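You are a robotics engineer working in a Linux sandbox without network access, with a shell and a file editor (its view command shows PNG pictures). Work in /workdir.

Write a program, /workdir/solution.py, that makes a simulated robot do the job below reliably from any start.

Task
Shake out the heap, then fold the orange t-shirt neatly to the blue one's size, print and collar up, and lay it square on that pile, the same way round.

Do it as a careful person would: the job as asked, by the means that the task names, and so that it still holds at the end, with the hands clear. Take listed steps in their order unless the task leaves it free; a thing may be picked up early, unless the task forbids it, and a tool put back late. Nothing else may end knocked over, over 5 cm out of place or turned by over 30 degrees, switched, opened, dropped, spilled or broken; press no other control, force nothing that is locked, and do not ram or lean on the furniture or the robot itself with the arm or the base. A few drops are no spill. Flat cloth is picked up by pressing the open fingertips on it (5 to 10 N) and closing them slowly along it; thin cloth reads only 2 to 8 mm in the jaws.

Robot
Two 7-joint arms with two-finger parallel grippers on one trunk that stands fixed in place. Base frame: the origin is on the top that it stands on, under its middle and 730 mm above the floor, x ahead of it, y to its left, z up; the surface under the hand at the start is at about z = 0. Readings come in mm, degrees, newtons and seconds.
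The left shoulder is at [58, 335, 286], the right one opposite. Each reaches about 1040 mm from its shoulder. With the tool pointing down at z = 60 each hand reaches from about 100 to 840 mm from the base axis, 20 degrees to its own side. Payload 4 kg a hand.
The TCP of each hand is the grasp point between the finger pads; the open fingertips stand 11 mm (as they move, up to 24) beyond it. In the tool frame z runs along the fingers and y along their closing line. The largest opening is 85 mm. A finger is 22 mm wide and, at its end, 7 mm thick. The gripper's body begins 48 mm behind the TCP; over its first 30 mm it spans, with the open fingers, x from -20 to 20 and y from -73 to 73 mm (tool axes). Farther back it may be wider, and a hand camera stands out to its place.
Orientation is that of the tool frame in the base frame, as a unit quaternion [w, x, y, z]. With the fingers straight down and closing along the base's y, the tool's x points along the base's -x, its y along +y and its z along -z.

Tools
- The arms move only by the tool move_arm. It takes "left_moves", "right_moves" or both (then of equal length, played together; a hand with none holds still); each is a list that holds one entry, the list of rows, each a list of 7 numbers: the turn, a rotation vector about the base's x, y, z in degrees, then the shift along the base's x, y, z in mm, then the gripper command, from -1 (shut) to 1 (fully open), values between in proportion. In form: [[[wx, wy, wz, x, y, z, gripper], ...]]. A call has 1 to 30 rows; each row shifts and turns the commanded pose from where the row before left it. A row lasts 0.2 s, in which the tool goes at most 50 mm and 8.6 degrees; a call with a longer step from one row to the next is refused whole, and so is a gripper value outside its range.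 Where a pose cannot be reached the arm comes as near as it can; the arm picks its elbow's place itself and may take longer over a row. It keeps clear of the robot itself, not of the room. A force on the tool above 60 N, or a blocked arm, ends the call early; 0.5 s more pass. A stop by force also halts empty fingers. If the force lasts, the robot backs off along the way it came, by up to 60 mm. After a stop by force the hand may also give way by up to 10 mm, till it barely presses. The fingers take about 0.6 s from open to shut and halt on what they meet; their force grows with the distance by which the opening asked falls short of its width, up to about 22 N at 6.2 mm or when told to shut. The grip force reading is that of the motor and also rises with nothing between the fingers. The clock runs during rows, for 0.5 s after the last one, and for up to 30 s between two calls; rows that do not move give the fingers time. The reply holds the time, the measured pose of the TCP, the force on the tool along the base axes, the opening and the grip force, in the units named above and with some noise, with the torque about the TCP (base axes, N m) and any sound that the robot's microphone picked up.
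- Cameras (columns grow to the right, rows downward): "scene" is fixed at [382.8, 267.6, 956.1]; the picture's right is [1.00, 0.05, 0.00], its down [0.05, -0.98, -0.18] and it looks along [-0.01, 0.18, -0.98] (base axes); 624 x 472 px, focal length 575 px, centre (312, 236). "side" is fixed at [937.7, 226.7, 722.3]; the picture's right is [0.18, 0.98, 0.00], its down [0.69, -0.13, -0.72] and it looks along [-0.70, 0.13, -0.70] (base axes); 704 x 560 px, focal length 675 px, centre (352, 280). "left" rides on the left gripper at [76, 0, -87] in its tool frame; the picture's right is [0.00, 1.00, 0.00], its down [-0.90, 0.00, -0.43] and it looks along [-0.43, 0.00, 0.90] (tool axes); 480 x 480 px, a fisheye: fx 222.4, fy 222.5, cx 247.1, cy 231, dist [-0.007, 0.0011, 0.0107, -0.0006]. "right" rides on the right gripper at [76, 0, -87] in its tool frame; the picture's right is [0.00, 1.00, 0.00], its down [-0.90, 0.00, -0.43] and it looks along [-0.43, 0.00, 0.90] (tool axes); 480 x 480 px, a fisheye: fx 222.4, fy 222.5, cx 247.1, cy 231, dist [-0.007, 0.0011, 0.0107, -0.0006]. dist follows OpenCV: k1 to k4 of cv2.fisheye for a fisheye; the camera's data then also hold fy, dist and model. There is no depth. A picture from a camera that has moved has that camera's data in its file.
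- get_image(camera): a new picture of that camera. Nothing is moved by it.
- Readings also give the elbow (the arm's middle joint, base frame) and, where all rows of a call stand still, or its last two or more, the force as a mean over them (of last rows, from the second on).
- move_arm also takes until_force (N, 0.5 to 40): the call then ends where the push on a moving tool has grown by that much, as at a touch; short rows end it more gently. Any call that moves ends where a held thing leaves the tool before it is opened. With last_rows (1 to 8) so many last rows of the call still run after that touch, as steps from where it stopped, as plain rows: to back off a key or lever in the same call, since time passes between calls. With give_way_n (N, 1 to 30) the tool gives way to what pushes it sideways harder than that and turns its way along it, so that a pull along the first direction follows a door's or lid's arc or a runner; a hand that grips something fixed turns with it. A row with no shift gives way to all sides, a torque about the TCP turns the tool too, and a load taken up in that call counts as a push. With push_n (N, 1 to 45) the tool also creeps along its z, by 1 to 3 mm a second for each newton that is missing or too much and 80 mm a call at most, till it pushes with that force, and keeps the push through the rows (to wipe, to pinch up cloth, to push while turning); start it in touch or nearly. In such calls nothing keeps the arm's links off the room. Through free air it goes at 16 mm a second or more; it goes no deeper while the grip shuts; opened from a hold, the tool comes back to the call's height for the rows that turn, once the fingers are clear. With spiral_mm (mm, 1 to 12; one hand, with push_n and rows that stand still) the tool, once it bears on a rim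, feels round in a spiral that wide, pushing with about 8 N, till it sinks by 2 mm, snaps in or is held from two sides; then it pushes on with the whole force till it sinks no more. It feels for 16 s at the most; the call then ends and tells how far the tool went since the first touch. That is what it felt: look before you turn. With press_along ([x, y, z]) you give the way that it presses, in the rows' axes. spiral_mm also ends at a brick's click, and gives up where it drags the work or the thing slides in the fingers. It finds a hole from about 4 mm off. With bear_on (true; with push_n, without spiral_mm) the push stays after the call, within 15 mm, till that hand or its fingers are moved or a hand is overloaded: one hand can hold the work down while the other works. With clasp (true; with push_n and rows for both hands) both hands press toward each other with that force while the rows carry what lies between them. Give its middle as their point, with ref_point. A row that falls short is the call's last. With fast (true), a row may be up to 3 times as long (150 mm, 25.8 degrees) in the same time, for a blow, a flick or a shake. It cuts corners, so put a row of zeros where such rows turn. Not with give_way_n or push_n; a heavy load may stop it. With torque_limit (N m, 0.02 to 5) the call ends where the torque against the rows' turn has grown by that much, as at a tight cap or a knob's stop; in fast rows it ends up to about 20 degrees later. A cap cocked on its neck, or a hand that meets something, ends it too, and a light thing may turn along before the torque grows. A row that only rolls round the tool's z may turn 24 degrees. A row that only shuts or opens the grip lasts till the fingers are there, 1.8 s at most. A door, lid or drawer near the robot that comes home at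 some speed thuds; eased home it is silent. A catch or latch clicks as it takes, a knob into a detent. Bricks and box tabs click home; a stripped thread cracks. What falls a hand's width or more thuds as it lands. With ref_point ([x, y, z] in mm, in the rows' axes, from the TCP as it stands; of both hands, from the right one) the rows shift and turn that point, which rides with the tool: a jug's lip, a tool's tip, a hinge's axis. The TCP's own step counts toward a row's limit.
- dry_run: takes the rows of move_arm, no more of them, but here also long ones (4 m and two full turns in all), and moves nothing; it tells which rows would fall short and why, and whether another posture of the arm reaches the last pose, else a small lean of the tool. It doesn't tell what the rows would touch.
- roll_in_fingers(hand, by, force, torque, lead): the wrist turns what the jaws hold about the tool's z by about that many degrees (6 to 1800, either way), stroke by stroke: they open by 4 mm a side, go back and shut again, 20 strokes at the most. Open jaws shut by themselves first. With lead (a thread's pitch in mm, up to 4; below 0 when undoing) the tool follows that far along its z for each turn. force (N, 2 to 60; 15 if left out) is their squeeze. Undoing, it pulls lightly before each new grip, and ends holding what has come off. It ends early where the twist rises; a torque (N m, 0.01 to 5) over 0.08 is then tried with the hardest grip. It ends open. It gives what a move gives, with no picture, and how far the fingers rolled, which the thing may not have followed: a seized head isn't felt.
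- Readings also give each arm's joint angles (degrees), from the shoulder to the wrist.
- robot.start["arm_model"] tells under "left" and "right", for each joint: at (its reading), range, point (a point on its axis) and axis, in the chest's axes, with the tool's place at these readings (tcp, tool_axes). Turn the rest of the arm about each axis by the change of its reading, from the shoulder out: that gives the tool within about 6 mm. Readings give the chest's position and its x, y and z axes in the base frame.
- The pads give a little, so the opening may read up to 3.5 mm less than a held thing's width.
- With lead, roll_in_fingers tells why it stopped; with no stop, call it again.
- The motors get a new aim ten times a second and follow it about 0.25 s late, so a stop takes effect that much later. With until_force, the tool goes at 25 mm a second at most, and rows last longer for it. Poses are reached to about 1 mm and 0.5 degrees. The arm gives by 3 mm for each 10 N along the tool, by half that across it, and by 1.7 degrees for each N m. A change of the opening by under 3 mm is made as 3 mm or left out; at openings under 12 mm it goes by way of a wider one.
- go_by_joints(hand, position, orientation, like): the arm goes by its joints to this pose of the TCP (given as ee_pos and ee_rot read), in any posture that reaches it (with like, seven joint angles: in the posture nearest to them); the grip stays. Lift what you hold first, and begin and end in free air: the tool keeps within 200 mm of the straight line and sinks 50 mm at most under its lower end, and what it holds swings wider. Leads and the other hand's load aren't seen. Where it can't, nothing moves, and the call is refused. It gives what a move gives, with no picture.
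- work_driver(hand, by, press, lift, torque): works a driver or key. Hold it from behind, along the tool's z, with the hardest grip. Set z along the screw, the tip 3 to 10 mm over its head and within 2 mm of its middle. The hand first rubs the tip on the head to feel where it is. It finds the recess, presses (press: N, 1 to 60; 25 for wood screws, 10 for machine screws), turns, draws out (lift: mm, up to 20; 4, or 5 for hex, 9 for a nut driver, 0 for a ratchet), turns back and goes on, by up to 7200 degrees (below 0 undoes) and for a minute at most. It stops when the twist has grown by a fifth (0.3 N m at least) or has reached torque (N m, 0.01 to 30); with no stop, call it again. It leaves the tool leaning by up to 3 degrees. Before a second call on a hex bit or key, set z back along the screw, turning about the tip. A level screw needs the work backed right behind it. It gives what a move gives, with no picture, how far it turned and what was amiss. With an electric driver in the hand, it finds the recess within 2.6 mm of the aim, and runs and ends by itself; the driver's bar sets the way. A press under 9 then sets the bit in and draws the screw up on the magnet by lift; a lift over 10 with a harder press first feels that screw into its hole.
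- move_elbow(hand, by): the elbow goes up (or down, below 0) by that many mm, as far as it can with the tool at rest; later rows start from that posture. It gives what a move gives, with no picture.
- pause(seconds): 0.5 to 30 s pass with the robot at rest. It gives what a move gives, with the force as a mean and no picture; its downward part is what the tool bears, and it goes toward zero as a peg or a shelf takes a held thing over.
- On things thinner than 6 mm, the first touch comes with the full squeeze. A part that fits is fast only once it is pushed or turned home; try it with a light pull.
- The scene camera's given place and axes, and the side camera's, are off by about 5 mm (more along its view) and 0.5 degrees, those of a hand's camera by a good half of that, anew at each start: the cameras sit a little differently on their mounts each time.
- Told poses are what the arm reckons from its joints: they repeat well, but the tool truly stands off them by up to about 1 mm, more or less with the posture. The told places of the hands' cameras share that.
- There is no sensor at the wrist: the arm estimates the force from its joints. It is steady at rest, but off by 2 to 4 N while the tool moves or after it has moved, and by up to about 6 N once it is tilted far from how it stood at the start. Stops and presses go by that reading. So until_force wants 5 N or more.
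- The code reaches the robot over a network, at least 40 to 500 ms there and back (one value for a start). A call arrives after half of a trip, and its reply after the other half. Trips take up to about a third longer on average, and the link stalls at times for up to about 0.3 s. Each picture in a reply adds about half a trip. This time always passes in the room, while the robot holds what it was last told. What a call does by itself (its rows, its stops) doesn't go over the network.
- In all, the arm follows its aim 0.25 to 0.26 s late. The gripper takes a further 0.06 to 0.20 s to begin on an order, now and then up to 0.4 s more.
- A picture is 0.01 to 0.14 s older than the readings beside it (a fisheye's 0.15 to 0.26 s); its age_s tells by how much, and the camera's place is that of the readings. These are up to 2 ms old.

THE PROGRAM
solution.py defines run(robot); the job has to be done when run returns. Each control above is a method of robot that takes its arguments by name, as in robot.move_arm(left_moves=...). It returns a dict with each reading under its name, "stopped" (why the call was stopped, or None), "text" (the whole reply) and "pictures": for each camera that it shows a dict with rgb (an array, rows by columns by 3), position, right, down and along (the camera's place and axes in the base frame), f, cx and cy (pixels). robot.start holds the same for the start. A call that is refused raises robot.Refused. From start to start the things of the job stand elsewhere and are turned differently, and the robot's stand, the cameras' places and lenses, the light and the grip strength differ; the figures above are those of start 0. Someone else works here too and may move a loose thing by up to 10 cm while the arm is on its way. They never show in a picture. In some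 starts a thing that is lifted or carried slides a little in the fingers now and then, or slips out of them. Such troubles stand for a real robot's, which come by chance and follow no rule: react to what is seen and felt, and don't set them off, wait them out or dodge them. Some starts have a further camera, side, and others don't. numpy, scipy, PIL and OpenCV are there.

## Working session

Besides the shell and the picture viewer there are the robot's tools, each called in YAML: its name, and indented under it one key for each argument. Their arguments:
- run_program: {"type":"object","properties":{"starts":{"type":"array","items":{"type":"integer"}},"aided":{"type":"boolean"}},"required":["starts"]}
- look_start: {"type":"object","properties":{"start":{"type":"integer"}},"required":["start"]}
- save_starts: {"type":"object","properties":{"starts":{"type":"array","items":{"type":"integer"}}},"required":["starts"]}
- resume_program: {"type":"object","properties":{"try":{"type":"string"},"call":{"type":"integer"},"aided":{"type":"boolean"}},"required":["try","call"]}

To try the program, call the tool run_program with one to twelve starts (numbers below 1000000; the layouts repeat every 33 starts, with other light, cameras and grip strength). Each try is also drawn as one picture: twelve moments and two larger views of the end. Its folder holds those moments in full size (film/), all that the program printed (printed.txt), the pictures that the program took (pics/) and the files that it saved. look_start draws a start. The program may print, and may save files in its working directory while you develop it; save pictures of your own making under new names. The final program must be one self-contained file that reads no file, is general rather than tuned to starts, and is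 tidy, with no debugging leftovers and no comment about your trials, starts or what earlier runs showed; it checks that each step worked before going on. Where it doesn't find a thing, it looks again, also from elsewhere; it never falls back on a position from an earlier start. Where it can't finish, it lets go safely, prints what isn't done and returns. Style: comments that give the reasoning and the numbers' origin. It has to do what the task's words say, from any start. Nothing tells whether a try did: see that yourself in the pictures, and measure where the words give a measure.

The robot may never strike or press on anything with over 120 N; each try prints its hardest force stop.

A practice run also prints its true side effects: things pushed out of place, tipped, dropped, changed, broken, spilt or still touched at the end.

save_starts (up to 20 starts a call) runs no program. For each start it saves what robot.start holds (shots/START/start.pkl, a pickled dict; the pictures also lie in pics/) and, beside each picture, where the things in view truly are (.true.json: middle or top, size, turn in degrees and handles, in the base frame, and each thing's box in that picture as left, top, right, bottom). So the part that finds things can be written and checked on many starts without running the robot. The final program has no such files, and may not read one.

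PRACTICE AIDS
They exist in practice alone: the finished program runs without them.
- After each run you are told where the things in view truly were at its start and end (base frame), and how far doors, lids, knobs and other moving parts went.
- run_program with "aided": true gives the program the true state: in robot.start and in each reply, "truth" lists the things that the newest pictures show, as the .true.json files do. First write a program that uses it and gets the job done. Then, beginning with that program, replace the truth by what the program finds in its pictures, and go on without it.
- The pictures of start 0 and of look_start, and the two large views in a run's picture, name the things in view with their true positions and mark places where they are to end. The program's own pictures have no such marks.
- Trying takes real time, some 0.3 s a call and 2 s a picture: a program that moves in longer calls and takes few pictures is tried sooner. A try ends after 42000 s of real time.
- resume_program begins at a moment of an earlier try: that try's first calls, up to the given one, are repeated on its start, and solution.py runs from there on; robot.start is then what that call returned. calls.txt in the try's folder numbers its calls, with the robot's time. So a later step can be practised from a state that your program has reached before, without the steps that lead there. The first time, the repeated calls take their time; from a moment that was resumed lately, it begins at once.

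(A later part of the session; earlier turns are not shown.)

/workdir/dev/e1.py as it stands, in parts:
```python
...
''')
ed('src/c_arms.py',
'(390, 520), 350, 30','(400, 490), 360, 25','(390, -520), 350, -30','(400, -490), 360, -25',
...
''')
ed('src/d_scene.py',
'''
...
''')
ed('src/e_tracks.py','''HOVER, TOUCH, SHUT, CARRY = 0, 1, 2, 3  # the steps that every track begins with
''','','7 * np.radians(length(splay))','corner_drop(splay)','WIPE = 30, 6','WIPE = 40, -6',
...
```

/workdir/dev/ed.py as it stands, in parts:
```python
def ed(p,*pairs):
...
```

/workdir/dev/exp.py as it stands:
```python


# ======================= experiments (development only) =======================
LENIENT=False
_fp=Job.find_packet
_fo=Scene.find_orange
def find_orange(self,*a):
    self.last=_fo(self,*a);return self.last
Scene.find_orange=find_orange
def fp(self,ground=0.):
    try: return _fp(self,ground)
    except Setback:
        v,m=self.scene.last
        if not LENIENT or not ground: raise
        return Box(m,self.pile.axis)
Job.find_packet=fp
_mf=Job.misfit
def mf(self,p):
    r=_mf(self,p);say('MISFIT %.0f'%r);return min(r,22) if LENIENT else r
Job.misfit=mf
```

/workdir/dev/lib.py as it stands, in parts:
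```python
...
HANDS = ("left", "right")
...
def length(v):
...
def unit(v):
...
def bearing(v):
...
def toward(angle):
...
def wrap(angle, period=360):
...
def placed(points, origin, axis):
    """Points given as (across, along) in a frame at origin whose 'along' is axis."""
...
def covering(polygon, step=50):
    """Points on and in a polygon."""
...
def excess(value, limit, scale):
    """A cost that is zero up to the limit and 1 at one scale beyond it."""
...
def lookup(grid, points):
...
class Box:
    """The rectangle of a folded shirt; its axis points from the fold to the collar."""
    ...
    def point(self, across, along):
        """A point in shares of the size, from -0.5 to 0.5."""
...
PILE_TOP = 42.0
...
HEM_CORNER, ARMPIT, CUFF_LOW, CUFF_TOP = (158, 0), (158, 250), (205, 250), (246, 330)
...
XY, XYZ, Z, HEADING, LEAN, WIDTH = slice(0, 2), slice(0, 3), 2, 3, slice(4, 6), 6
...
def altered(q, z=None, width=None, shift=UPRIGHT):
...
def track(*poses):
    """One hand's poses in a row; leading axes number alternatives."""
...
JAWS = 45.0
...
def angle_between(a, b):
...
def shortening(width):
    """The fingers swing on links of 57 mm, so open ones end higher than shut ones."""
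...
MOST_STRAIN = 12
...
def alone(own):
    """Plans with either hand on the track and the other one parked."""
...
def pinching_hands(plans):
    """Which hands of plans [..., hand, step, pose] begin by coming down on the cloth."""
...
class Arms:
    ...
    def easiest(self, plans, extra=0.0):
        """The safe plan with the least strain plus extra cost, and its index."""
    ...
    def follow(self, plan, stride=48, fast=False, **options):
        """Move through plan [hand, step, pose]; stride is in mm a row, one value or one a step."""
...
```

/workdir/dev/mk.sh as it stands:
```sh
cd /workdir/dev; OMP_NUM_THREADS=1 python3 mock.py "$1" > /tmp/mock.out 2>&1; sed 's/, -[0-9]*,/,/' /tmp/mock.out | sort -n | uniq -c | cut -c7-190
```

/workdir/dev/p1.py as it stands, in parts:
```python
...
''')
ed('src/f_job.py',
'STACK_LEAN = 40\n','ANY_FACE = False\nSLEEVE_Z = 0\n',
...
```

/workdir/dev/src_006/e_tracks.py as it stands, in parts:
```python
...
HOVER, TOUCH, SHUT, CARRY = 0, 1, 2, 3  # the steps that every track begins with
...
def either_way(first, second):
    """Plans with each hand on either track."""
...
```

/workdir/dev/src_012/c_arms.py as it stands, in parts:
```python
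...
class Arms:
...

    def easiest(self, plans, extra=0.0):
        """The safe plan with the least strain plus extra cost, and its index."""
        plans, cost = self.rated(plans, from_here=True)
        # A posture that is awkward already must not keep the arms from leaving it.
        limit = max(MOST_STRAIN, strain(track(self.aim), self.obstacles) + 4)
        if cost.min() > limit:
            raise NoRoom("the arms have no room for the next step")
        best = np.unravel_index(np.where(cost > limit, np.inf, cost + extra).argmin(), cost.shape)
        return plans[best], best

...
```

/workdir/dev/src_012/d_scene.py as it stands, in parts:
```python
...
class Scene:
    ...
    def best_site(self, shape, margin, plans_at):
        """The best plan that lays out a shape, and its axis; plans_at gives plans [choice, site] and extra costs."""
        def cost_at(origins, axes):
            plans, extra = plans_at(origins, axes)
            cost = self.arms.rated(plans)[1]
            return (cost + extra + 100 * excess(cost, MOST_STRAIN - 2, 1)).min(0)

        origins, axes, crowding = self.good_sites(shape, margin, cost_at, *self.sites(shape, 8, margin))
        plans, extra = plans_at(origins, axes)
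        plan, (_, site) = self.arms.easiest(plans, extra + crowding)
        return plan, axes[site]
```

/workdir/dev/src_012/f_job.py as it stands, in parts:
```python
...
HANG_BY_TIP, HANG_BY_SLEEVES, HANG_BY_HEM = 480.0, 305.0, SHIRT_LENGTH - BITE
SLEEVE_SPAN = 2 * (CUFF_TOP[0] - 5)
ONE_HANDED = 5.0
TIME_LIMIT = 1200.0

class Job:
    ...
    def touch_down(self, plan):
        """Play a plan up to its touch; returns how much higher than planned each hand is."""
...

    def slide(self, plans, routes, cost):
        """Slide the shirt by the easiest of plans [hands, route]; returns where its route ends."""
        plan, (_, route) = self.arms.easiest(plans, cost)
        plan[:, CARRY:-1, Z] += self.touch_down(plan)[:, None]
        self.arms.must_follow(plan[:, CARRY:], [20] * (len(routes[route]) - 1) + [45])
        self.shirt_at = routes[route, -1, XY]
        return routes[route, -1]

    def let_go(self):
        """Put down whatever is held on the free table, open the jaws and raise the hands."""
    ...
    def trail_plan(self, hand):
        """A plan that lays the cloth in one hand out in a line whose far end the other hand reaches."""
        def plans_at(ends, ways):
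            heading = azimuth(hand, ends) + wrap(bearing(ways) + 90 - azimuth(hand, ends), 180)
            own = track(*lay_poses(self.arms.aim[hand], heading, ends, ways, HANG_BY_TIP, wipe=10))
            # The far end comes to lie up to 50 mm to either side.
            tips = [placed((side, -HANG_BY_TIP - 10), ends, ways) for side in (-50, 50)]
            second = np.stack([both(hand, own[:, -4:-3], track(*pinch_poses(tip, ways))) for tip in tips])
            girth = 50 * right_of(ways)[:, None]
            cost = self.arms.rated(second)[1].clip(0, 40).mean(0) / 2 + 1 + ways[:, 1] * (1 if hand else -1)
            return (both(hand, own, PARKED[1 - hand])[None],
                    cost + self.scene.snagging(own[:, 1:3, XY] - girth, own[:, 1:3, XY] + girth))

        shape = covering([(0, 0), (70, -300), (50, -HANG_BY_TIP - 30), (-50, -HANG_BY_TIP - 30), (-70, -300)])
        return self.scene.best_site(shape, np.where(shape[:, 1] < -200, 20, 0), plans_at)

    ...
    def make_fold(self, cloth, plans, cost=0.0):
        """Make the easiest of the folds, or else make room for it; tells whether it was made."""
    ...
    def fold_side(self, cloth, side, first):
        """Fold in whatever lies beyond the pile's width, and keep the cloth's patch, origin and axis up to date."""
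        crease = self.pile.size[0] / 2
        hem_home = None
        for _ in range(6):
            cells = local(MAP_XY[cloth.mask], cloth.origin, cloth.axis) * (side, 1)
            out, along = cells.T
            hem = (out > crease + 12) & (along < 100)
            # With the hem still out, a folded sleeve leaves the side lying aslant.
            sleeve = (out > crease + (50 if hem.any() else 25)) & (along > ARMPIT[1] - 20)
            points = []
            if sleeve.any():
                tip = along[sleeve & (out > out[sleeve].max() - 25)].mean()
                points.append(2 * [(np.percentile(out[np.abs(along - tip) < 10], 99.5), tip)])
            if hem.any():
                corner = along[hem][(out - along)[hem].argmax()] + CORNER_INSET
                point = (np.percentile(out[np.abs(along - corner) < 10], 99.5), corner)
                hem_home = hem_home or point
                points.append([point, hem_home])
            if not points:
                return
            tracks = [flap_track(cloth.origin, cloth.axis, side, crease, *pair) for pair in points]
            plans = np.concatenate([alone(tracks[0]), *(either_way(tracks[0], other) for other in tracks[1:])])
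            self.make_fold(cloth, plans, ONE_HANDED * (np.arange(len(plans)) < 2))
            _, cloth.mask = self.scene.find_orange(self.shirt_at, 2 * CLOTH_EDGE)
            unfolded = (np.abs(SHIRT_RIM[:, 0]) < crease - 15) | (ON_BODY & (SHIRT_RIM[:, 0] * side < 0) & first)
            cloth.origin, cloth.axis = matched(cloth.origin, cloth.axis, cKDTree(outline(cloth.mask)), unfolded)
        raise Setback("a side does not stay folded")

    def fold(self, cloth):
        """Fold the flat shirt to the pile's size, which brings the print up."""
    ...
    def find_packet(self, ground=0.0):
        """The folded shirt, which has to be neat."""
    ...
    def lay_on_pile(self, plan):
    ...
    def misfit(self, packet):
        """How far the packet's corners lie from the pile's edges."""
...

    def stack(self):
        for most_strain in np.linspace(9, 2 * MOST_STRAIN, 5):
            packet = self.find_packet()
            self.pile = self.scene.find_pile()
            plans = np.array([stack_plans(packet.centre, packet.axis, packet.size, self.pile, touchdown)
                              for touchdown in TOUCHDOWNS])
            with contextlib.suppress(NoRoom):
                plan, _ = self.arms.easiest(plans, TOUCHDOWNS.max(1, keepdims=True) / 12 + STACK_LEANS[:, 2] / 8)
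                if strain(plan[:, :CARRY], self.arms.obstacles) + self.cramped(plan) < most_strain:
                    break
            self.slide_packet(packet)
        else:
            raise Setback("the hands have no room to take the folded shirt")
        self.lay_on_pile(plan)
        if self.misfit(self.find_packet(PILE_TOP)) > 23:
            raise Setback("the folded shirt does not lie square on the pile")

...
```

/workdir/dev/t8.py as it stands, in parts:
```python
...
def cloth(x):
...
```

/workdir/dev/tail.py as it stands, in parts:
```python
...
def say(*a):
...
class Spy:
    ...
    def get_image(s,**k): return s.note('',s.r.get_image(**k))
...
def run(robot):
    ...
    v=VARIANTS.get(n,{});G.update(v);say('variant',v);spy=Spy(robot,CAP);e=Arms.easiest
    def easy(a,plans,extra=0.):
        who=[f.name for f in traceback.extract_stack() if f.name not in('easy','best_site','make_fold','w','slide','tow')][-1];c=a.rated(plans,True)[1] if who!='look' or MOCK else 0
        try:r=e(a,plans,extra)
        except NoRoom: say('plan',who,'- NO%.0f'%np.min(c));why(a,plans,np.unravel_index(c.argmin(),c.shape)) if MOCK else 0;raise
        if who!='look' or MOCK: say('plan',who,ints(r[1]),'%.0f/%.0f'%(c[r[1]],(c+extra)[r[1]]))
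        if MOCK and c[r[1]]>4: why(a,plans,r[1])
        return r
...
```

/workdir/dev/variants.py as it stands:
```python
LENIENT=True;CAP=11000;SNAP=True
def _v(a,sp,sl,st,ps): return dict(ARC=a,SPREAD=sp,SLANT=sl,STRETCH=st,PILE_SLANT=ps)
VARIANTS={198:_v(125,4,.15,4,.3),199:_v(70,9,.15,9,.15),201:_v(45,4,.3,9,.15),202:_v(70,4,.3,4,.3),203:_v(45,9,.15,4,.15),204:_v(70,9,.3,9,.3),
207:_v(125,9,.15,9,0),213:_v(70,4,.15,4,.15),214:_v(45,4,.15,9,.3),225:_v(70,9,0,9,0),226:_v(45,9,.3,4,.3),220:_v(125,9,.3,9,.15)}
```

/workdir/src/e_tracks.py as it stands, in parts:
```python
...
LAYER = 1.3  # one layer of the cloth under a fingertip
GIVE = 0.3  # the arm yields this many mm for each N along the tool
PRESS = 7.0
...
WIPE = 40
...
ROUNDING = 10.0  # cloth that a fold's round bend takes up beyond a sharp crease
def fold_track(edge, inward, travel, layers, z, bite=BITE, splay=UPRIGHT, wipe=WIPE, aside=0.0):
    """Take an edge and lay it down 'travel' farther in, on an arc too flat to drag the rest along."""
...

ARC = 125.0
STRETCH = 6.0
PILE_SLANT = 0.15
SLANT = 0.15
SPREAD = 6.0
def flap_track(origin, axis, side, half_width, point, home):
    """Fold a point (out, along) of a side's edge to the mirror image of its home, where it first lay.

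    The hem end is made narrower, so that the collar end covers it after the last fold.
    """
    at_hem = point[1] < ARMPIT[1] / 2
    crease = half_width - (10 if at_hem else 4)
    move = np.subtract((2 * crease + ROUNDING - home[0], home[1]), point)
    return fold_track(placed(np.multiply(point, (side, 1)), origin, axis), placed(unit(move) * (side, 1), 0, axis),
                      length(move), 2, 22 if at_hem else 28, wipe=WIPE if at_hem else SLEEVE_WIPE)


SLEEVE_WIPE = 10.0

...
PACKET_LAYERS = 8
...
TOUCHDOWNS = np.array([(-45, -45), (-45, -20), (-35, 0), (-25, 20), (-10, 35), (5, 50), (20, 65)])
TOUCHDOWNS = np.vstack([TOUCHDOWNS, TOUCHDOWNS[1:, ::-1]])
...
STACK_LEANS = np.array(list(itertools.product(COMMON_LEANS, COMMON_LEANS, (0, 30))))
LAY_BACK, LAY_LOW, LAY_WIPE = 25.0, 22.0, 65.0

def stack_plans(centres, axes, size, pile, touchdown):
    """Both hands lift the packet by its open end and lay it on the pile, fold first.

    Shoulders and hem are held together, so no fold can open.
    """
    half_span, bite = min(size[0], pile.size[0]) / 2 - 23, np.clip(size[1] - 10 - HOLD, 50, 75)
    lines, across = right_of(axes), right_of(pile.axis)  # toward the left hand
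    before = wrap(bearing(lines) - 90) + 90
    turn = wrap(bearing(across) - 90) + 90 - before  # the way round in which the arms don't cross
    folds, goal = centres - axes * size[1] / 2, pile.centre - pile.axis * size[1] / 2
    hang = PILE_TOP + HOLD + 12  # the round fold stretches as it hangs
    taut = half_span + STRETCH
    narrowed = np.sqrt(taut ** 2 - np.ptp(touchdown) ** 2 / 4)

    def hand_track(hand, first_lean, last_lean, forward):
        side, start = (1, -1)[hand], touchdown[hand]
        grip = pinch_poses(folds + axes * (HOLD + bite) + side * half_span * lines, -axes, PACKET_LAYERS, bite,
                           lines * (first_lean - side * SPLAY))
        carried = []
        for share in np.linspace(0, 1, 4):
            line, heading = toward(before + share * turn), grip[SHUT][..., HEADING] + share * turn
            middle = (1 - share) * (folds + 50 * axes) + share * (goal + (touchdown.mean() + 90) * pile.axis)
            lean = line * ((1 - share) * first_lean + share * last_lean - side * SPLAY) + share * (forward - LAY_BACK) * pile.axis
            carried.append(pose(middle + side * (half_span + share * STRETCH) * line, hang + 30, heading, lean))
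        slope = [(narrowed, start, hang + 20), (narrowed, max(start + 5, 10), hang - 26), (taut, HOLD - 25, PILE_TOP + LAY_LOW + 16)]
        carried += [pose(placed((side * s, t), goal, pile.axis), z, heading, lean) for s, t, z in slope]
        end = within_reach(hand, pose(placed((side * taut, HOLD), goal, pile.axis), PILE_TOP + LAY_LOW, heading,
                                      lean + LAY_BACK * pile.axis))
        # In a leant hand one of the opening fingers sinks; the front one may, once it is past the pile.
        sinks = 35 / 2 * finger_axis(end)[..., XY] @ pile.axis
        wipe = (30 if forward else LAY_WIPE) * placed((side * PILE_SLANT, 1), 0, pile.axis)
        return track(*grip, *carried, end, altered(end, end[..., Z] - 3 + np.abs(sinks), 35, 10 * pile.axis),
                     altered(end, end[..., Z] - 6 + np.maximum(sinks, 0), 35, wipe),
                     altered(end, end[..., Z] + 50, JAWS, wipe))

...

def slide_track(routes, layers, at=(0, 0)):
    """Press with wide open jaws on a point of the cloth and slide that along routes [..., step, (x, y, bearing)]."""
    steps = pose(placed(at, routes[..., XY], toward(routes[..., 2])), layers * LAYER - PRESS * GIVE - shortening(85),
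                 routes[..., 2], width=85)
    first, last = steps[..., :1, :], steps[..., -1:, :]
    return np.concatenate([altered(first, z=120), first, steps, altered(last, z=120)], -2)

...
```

View /workdir/dev/m.png

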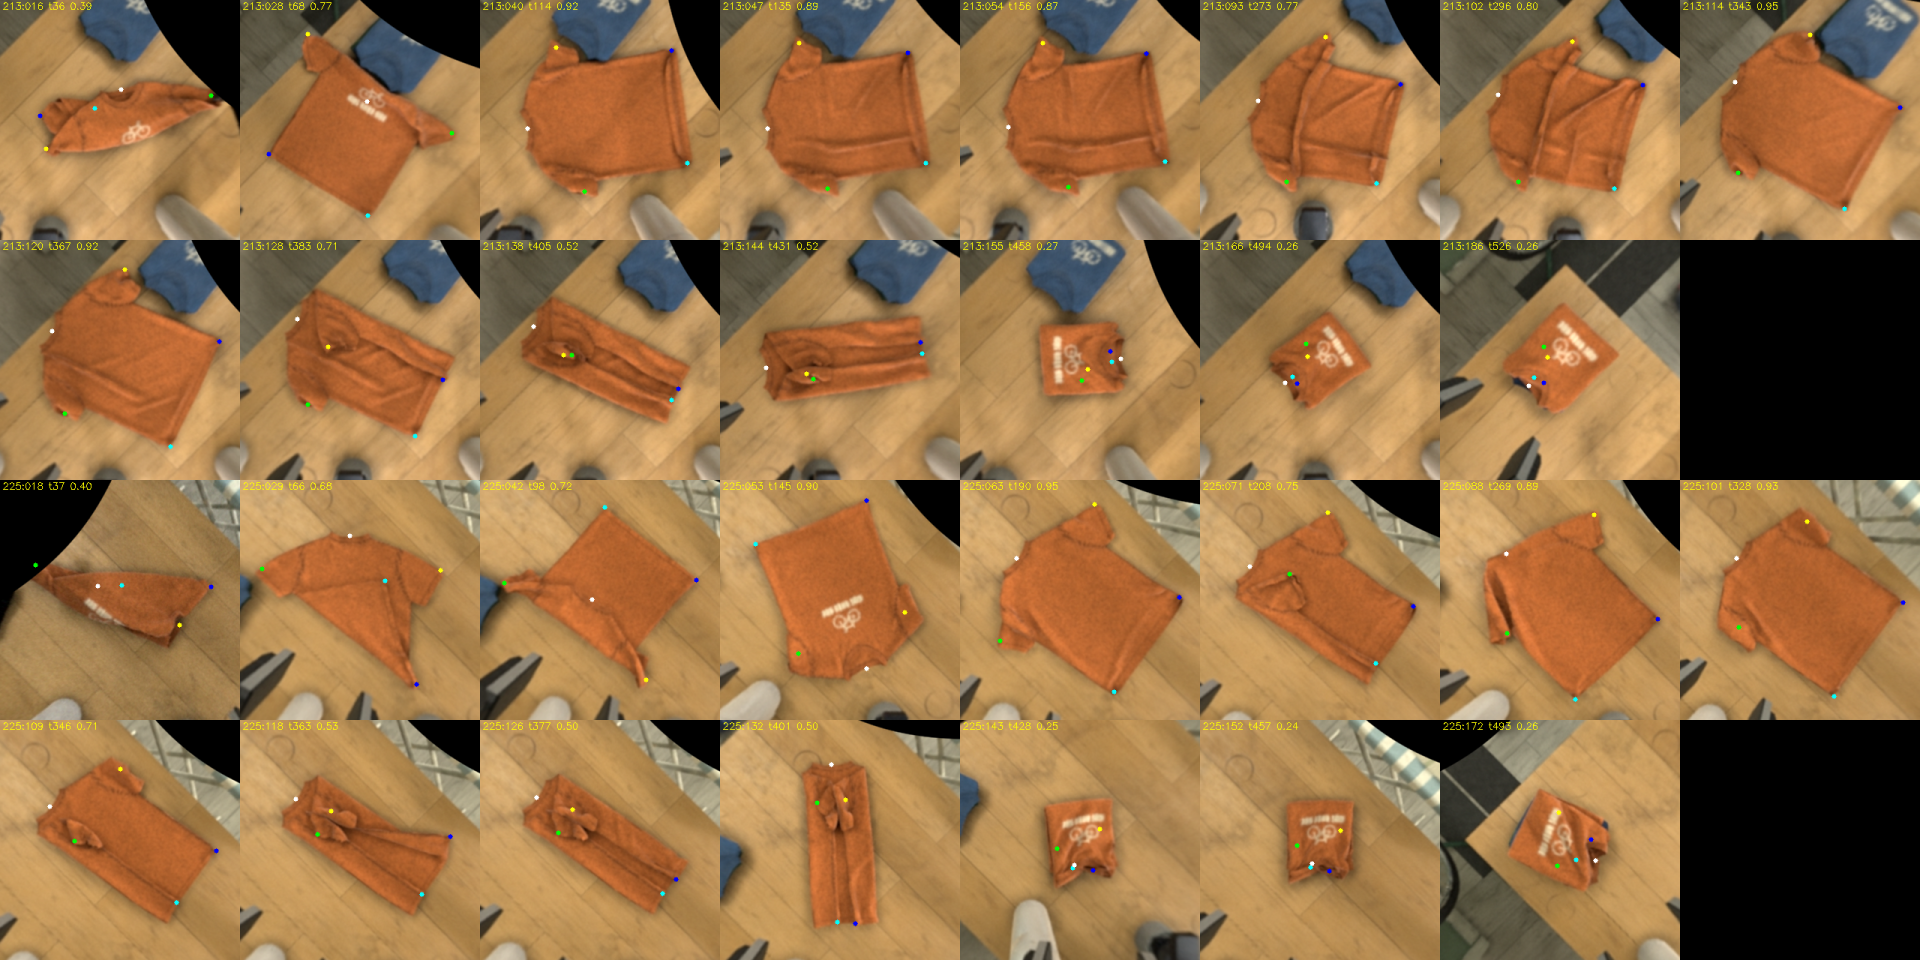

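```bash
cd /workdir; for s in 198 199 201 202 203 204 207 213 214 220 225; do grep -A12 "^plan slide_packet" runs/012_start$s/log.txt | grep "slide.touch_down" | tail -2 | sed 's/ real [0-9]*//' | cut -c1-130; done; cat dev/ed.py; cat dev/res2.py; cat build.sh
```

```text
116 slide.touch_down [7] t 359.6 | [401,490] z383.4 F[0,-3,1] w45.5 | [235,69] z65.8 F[2,1,3] w85.1 
117 slide.touch_down [10] t 362.2 | [401,490] z383.5 F[0,-3,1] w45.5 | [235,69] z21.6 F[-1,1,11] w85.7 
120 slide.touch_down [13] t 352.2 | [216,342] z67.2 F[1,1,0] w85.1 | [398,-490] z382.5 F[0,0,1] w45.5 
121 slide.touch_down [10] t 354.8 | [216,341] z22.4 F[-1,0,8] w85.7 | [398,-490] z382.7 F[0,0,1] w45.5 
78 slide.touch_down [7] t 210.1 | [400,489] z382.3 F[-2,0,0] w44.9 | [554,199] z66.1 F[0,0,-1] w85.1 
79 slide.touch_down [10] t 212.8 | [400,489] z382.4 F[-2,0,0] w44.9 | [555,200] z21.4 F[0,0,5] w85.6 
234 slide.touch_down [15] t 636.1 | [447,330] z64.0 F[0,0,0] w85.1 | [401,-490] z384.0 F[-3,1,2] w45.1 
235 slide.touch_down [10] t 638.6 | [448,330] z19.5 F[-2,-2,11] w86.0 | [401,-490] z383.9 F[-3,1,1] w45.1 
121 slide.touch_down [9] t 370.2 | [551,-143] z67.2 F[-1,-1,0] w85.1 | [400,-490] z383.9 F[0,-1,1] w45.2 
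122 slide.touch_down [10] t 372.8 | [552,-143] z21.4 F[-1,-1,5] w85.1 | [400,-490] z383.9 F[0,-1,1] w45.2 
98 slide.touch_down [13] t 290.8 | [328,-393] z68.3 F[0,-1,1] w85.3 | [400,-490] z384.5 F[-2,0,-1] w44.8 
99 slide.touch_down [10] t 293.7 | [328,-394] z23.4 F[2,0,4] w85.3 | [400,-490] z384.5 F[-2,0,-1] w44.8 
93 slide.touch_down [9] t 254.1 | [258,-153] z64.9 F[1,-2,2] w84.7 | [400,-490] z384.5 F[0,0,-1] w44.9 
94 slide.touch_down [10] t 256.7 | [258,-154] z20.9 F[-1,0,9] w85.7 | [400,-490] z384.6 F[0,0,-1] w44.9 
160 slide.touch_down [9] t 479.2 | [400,490] z385.1 F[0,0,-1] w44.9 | [340,-224] z65.7 F[-1,0,-1] w85.0 
161 slide.touch_down [10] t 481.8 | [400,490] z385.1 F[0,0,-1] w44.9 | [339,-223] z20.8 F[-2,-1,9] w86.2 
96 slide.touch_down [9] t 273.3 | [399,491] z383.4 F[-2,0,-1] w44.6 | [606,-79] z66.1 F[-1,1,0] w85.0 
97 slide.touch_down [10] t 276.0 | [399,491] z383.5 F[-2,0,-1] w44.6 | [607,-79] z20.5 F[0,1,4] w85.3 
94 slide.touch_down [7] t 264.2 | [399,490] z385.0 F[1,-2,1] w45.2 | [503,184] z63.9 F[-2,0,2] w85.2 
95 slide.touch_down [10] t 266.8 | [399,490] z385.0 F[1,-2,1] w45.2 | [503,185] z21.1 F[-4,-2,9] w85.5 
147 slide.touch_down [9] t 448.8 | [400,490] z383.4 F[-2,0,-1] w45.2 | [265,201] z65.3 F[1,2,0] w85.0 
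148 slide.touch_down [10] t 451.3 | [400,490] z383.5 F[-2,0,-1] w45.2 | [265,201] z21.6 F[1,0,7] w85.4 
def ed(p,*pairs):
    p='/workdir/'+p;s=open(p).read()
    for a,b in zip(pairs[::2],pairs[1::2]):
        if isinstance(a,tuple):
            i=s.index(a[0]);j=s.index(a[1],i) if a[1] else len(s);s=s[:i]+b+s[j:]
        else:
            assert a in s,a;s=s.replace(a,b)
    open(p,'w').write(s)
# res2.py run h starts... : packet on the table (first look) and on the pile
import sys,re
from pk import *
run,h=sys.argv[1],int(sys.argv[2]);A=[];B=[]
for s in sys.argv[3:]:
    log=open(f'../runs/{run}_start{s}/log.txt').read();i=log.rindex('plan fold [')
    ns=re.findall(r'box (\d+) ',log[i:]);A.append(view(run,s,ns[0]));B.append(view(run,s,ns[-1],58))
ims=[]
for k in range(0,len(A),6): pad=[A[0]*0]*(6-len(A[k:k+6]));ims+=A[k:k+6]+pad+B[k:k+6]+pad
mont(ims,'m.png',6,h)
cd /workdir; cat src/[a-f]_*.py > dev/lib.py
if [ "$1" = final ]; then cp dev/lib.py solution.py; else cat dev/lib.py dev/exp.py dev/tail.py dev/variants.py > solution.py; fi
```

```bash
cd /workdir/dev; cat > /tmp/e.py <<'E'
from ed import ed
ed('src/e_tracks.py',
'ARC = 125.0','ARC = 50.0','PILE_SLANT = 0.15','PILE_SLANT = 0.1',
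('def flap_track','SLEEVE_WIPE = '),'''def flap_track(origin, axis, side, half_width, point, home, inset=0.0):
    """Fold a point (out, along) of a side's edge to the mirror image of its home, where it first lay.

    The hem end is made narrower, so that the collar end covers it after the last fold.
    """
    at_hem = point[1] < ARMPIT[1] / 2
    crease = half_width - (10 if at_hem else 4)
    move = np.subtract((2 * crease + ROUNDING - home[0], home[1]), point)
    inward = placed(unit(move) * (side, 1), 0, axis)
    return fold_track(placed(np.multiply(point, (side, 1)), origin, axis) + inset * inward, inward,
                      length(move) - 2 * inset, 2, 22 if at_hem else 28, wipe=WIPE if at_hem else SLEEVE_WIPE)


# Where a thing is in the way at a sleeve's tip, the sleeve is pinched this much farther in.
SLEEVE_INSET = 25.0
''',
'LAY_BACK, LAY_LOW, LAY_WIPE = 25.0, 22.0, 65.0','LAY_BACK = 25.0\nRELEASE = (24, 35, 10, 24, 65, 0)',
'pile.centre - pile.axis * size[1] / 2\n','pile.centre - pile.axis * (size[1] / 2 - 5)\n    LAY_LOW, width, shift, wipe_z, LAY_WIPE, tilt = RELEASE\n',
'lean + LAY_BACK * pile.axis))','lean + (LAY_BACK + (0 if forward else tilt)) * pile.axis))',
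'sinks = 35 / 2','sinks = width / 2',
'(30 if forward else LAY_WIPE)','(min(30, LAY_WIPE) if forward else LAY_WIPE)',
'end[..., Z] - 3 + np.abs(sinks), 35, 10 * pile.axis)','PILE_TOP + (LAY_LOW + wipe_z) / 2 + np.abs(sinks), width, shift * pile.axis)',
'altered(end, end[..., Z] - 6 + np.maximum(sinks, 0), 35, wipe)','altered(end, PILE_TOP + wipe_z + np.maximum(sinks, 0), width, wipe)',
'end[..., Z] + 50, JAWS, wipe','end[..., Z] + 50, max(width, JAWS), wipe',
'def slide_track(routes, layers, at=(0, 0)):','def slide_track(routes, layers, at=(0, 0), ground=0.0):',
'''toward(routes[..., 2])), layers * LAYER - PRESS * GIVE - shortening(85),
                 routes[..., 2], width=85)''','''toward(routes[..., 2])),
                 ground + layers * LAYER - PRESS * GIVE - shortening(85), routes[..., 2], width=85)''',
'altered(first, z=120), first, steps, altered(last, z=120)','altered(first, z=ground + 120), first, steps, altered(last, z=ground + 120)')
ed('src/d_scene.py',
'''            return (cost + extra + 100 * excess(cost, MOST_STRAIN - 2, 1)).min(0)
''','''            return (cost + extra + 100 * excess(cost, MOST_STRAIN - 2, 1)).min(0) + brushing(origins, axes)
''',
'''        def cost_at(origins, axes):
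            plans, extra = plans_at''','''        def brushing(origins, axes):
            """Cloth never trails quite as planned, and what brushes along the pile turns the top shirt."""
            return excess(45 - lookup(self.things, placed(shape, origins[:, None], axes[:, None])).clip(0), 0, 22).max(-1)

        def cost_at(origins, axes):
            plans, extra = plans_at''',
'self.arms.easiest(plans, extra + crowding)','self.arms.easiest(plans, extra + crowding + brushing(origins, axes))')
ed('src/f_job.py',
'covering([(0, 0), (70, -300), (50, -HANG_BY_TIP - 30), (-50, -HANG_BY_TIP - 30), (-70, -300)])',
'covering([(0, 0), (70, -130), (80, -300), (50, -HANG_BY_TIP - 30),\n                          (-50, -HANG_BY_TIP - 30), (-80, -300), (-70, -130)])',
('            tracks = [flap_track(cloth.origin','            _, cloth.mask = self.scene.find_orange'),
'''            insets = np.array([0, SLEEVE_INSET][:1 + sleeve.any()])
            main = np.array([flap_track(cloth.origin, cloth.axis, side, crease, *points[0], inset) for inset in insets])
            others = [flap_track(cloth.origin, cloth.axis, side, crease, *pair) for pair in points[1:]]
            plans = np.concatenate([alone(main), *(either_way(main, other) for other in others)])
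            self.make_fold(cloth, plans, np.add.outer(ONE_HANDED * (np.arange(len(plans)) < 2), insets / 6))
''',
'''    def slide(self, plans, routes, cost):''','''    def slide(self, plans, routes, cost=0.0, ease=0.0):''',
'self.touch_down(plan)[:, None]\n','self.touch_down(plan)[:, None] + ease * pinching_hands(plan)[:, None]\n',
'''    def stack(self):''','''    def square_up(self, packet, goal):
        start = np.r_[packet.centre, bearing(packet.axis)]
        routes = track(start, np.r_[goal[XY], start[2] + wrap(goal[2] - start[2])])[None]
        self.slide(alone(slide_track(routes, PACKET_LAYERS, ground=PILE_TOP)), routes, ease=EASE)

    def stack(self):''','ONE_HANDED = 5.0','ONE_HANDED = 5.0\nEASE = 2.0')
E
python /tmp/e.py
cat >> exp.py <<'E'
# ---- repeated releases and slides on the pile
RELS=[];EASES=[];COUNT=[0]
_st=Job.stack;_rel=Job.release
def release(self,plan):
    if not any(f.name=='lay_on_pile' for f in traceback.extract_stack()): return _rel(self,plan)
    COUNT[0]+=1;say('RELEASE',COUNT[0],RELEASE)
    for k,stride in enumerate((None,3,10,40)):
        if stride: self.arms.follow(plan[:,[k-4]],stride)
        if k<3:
            for h in HANDS:
                im=np.asarray(self.arms.robot.get_image(camera=h)['pictures'][h]['rgb'],np.uint8);cv2.imwrite(f'rel_{COUNT[0]}_{k}_{h}.png',im[...,::-1])
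Job.release=release
def stack(self):
    global RELEASE,EASE
    if RELS: RELEASE=RELS[0]
    _st(self)
    def seen():
        p=self.find_packet(PILE_TOP)
        if angle_between(p.axis,self.pile.axis)>45: p=Box(p.mask,self.pile.axis)
        self.misfit(p);return p
    p=Box(self.scene.last[1],self.pile.axis)
    try:
        for k,EASE in enumerate(EASES):
            off=(0,0,0) if k or _mf(self,p)>16 else (12,-10,6)
            say('SLIDE',EASE,off);self.square_up(p,np.r_[placed(off[:2],self.pile.centre,self.pile.axis),bearing(self.pile.axis)+off[2]]);p=seen()
    except NoRoom: pass
    try:
        for RELEASE in RELS[1:]:
            plans=np.array([stack_plans(p.centre,p.axis,p.size,self.pile,t) for t in TOUCHDOWNS]);plans[...,:CARRY,Z]+=PILE_TOP
            self.lay_on_pile(self.arms.easiest(plans,TOUCHDOWNS.max(1,keepdims=True)/12+STACK_LEANS[:,2]/8)[0]);p=seen()
    except Setback: self.let_go()
Job.stack=stack
E
cat > variants.py <<'E'
VARIANTS={};CAP=400;SNAP=False;LENIENT=True;RELS=[(24,60,25,24,70,0),(26,35,10,24,55,25)];EASES=[2,2]
E
cd ..; sh build.sh; sh dev/mk.sh "[0,5,15,27,28,10,1,24]"; grep -h "SLIDE\|RELEASE\|RESULT\|Error\|SETB" /tmp/mock/000_start{0,5,28}/log.txt | cut -c1-100
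```

```text
7 
1 0 (45, 465, 760) t189 cpu90 lay_b:6/25 fold_:4/9 make_:1/6 stack-:NO95 slide:0/13 stack[0,0]:3/-1 OK AttributeError: 'Job' object has no attribute 'square_up'
1 Starting over: the table has no place for the next step.
1 1 (45, 365, 858) t181 cpu69 lay_b:5/26 fold[3]:9/9* stack-:NO317 slide:1/52 stack[3,2]:7/8 OK AttributeError: 'Job' object has no attribute 'square_up'
1 5 (0, 415, 812) t209 cpu122 lay_b:1/13 make_:1/2 make_:1/2 make_:1/4 stack[0,2]:10/6 slide:0/7 stack[0,5]:3/3 OK AttributeError: 'Job' object has no attribute 'square_up'
1 10 (-45, 415, 719) t135 cpu97 sprea:6/38 lay_b:9/172 make_:11/48 make_:0/37 fold_:4/9 FAIL
1 15 (-45, 365, 756) t190 cpu88 lay_b:3/25 fold_:4/9 make_:9/22 stack-:NO42 slide:0/16 stack[0,2]:3/-1 OK AttributeError: 'Job' object has no attribute 'square_up'
1 24 (-45, 465, 810) t209 cpu126 sprea:12/33 lay_b:10/185 make_:0/26 make_:0/71 make_:0/21 fold[5]:7/7 stack-:NO239 slide:0/34 stack[0,4]:3/-1 OK AttributeError: 'Job' object has no at
1 27 (45, 465, 854) t192 cpu88 lay_b:5/19 fold_:4/9 make_:1/6 stack-:NO106 slide:0/13 stack[4,0]:5/8 OK AttributeError: 'Job' object has no attribute 'square_up'
1 28 (45, 365, 753) t203 cpu103 lay_b:4/47 make_:1/2 make_:1/7 stack-:NO397 slide:0/31 stack[0,17]:10/10 OK AttributeError: 'Job' object has no attribute 'square_up'
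SETBACK the arms have no room for the next step
RELEASE 1 (24, 60, 25, 24, 70, 0)
RESULT misfit 7 off [0,1] turn -0 [188,225] out 0 full 0.99
SLIDE 2 (12, -10, 6)
    say('SLIDE',EASE,off);self.square_up(p,np.r_[placed(off[:2],self.pile.centre,self.pile.axis),bea
AttributeError: 'Job' object has no attribute 'square_up'
RELEASE 1 (24, 60, 25, 24, 70, 0)
RESULT misfit 8 off [0,2] turn 0 [187,224] out 1 full 0.99
SLIDE 2 (12, -10, 6)
    say('SLIDE',EASE,off);self.square_up(p,np.r_[placed(off[:2],self.pile.centre,self.pile.axis),bea
AttributeError: 'Job' object has no attribute 'square_up'
SETBACK the arms have no room for the next step
RELEASE 1 (24, 60, 25, 24, 70, 0)
RESULT misfit 8 off [0,2] turn 0 [187,224] out 1 full 1.00
SLIDE 2 (12, -10, 6)
    say('SLIDE',EASE,off);self.square_up(p,np.r_[placed(off[:2],self.pile.centre,self.pile.axis),bea
AttributeError: 'Job' object has no attribute 'square_up'Traceback (most recent call last):
  File "/tmp/e.py", line 1, in <module>
    from ed import ed
ModuleNotFoundError: No module named 'ed'
```

```bash
cd /workdir/dev; diff -rq ../src src_012; PYTHONPATH=. python /tmp/e.py; diff -rq ../src src_012; grep -c "repeated releases" exp.py; cd ..; sh build.sh; timeout 560 sh dev/mk.sh "[0,5,15,27,28,10]"; grep -h "SLIDE\|RELEASE\|RESULT\|Error\|SETB" /tmp/mock/000_start{0,5,28}/log.txt | cut -c1-100
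```

```text
Files ../src/d_scene.py and src_012/d_scene.py differ
Files ../src/e_tracks.py and src_012/e_tracks.py differ
Files ../src/f_job.py and src_012/f_job.py differ
1
1 0 (45, 465, 760) t240 cpu102 lay_b:6/25 fold_:4/9 make_:1/6 stack-:NO79 slide:0/14 stack[0,0]:3/-1 stack[0,12]:5/1 OK
1 Starting over: the arms have no room for the next step.
1 Starting over: the hands have no room to take the folded shirt.
1 5 (0, 415, 812) t247 cpu121 lay_b:1/12 make_:1/2 make_:1/6 stack-:NO89 slide:0/12 stack[0,1]:2/2 stack[0,2]:6/2 OK
1 10 (-45, 415, 719) t89 cpu61 sprea:7/38 lay_b:11/263 make_:5/72 make_:NO70 FAIL
1 15 (-45, 365, 756) t239 cpu97 lay_b:4/27 fold_:2/7 make_:12/25 stack-:NO43 slide:0/13 stack[0,2]:3/-1 stack[0,0]:7/3 OK
1 27 (45, 465, 854) t218 cpu97 lay_b:5/19 fold_:4/9 make_:1/6 stack-:NO83 slide:0/14 stack[4,0]:5/8 stack-:NO66 OK
1 28 (45, 365, 753) t223 cpu183 lay_b:5/47 make_:1/2 make_:1/7 stack-:NO397 slide:0/43 stack-:NO16 slide:0/34 stack-:NO16 slide:0/34 stack-:NO16 slide:0/34 stack-:NO16 FAIL
SETBACK the arms have no room for the next step
RELEASE 1 (24, 60, 25, 24, 70, 0)
RESULT misfit 12 off [0,6] turn 0 [188,224] out 0 full 0.99
SLIDE 2 (12, -10, 6)
RESULT misfit 12 off [0,6] turn -0 [188,224] out 0 full 0.99
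SLIDE 2 (0, 0, 0)
RESULT misfit 12 off [0,6] turn 0 [188,224] out 0 full 0.99
RELEASE 2 (26, 35, 10, 24, 55, 25)
RESULT misfit 10 off [0,4] turn 0 [188,224] out 0 full 0.99
SETBACK the arms have no room for the next step
RELEASE 1 (24, 60, 25, 24, 70, 0)
RESULT misfit 13 off [0,7] turn 0 [187,224] out 1 full 1.00
SLIDE 2 (12, -10, 6)
RESULT misfit 13 off [0,7] turn 0 [187,223] out 1 full 0.99
SLIDE 2 (0, 0, 0)
RESULT misfit 13 off [0,7] turn 0 [187,223] out 1 full 1.00
RELEASE 2 (26, 35, 10, 24, 55, 25)
RESULT misfit 11 off [0,5] turn 0 [187,224] out 1 full 1.00
SETBACK the arms have no room for the next step
SETBACK the arms have no room for the next step
SETBACK the arms have no room for the next step
SETBACK the arms have no room for the next step
SETBACK the arms have no room for the next step
SETBACK the hands have no room to take the folded shirt
```

```bash
cd /workdir/dev; cat > /tmp/e.py <<'E'
from ed import ed
ed('src/e_tracks.py',
'''    LAY_LOW, width, shift, wipe_z, LAY_WIPE, tilt = RELEASE\n''','',
'''        side, start = (1, -1)[hand], touchdown[hand]\n''','''        side, start = (1, -1)[hand], touchdown[hand]
        LAY_LOW, width, shift, wipe_z, LAY_WIPE, tilt = (24, 35, 10, 20, 30, 0) if forward else RELEASE\n''',
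'(LAY_BACK + (0 if forward else tilt))','(LAY_BACK + tilt)','(min(30, LAY_WIPE) if forward else LAY_WIPE)','LAY_WIPE',
'max(width, JAWS), wipe))','max(width, JAWS), wipe - 0.7 * forward * pile.axis))')
ed('src/c_arms.py','def easiest(self, plans, extra=0.0):','def easiest(self, plans, extra=0.0, limit=MOST_STRAIN):',
'limit = max(MOST_STRAIN, strain','limit = max(limit, strain')
ed('src/f_job.py','''STACK_LEANS[:, 2] / 8)''','''STACK_LEANS[:, 2] / 8,
                                            max(most_strain, MOST_STRAIN))''')
ed('dev/tail.py','def easy(a,plans,extra=0.):','def easy(a,plans,extra=0.,*more):','r=e(a,plans,extra)','r=e(a,plans,extra,*more)')
E
PYTHONPATH=. python /tmp/e.py; cd ..; sh build.sh; timeout 560 sh dev/mk.sh "[28,12]"; cd dev; OMP_NUM_THREADS=1 python pl.py "[28,12]"
```

```text
1 12 (45, 365, 762) t241 cpu81 lay_b:2/45 fold_:2/7 make_:1/2 fold[3]:9/9* stack-:NO373 slide:1/13 stack[0,0]:5/2 stack[0,16]:4/0 OK
1 28 (45, 365, 753) t242 cpu110 lay_b:5/47 make_:1/2 make_:1/7 stack-:NO397 slide:0/36 stack-:NO13 slide:0/27 stack[0,17]:13/13 stack-:NO146 OK
28 [164,519] -164 | 18(18)[0, 1] Rfixed 13@6.0 arms 18@3.0 | 14(14)[3, 5] Rfixed 9@6.0 | 5(5)[5, 5]
12 [215,560] -139 | 2(2)[6, 1] | 2(3)[5, 4] | 2(4)[6, 1]
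```

```bash
cd /workdir/dev; cat > variants.py <<'E'
LENIENT=True;CAP=9000;SNAP=False
_R=[(24,35,10,24,65,0),(24,60,25,24,70,0),(28,60,25,30,30,0),(36,45,15,34,60,0),(26,35,10,24,55,25),(22,60,25,18,70,0)]
VARIANTS={s:dict(RELS=[_R[(i+k*(1 if i<6 else -1))%6] for k in range(4)],EASES=[(0,2,5)[(i+i//6)%3]]*2) for i,s in enumerate([233,239,243,245,248,249,251,254,256,260,262,263])}
E
cd ..; sh build.sh; cp -r src dev/src_013; python -c "import solution"
```

```text
(no output)
```

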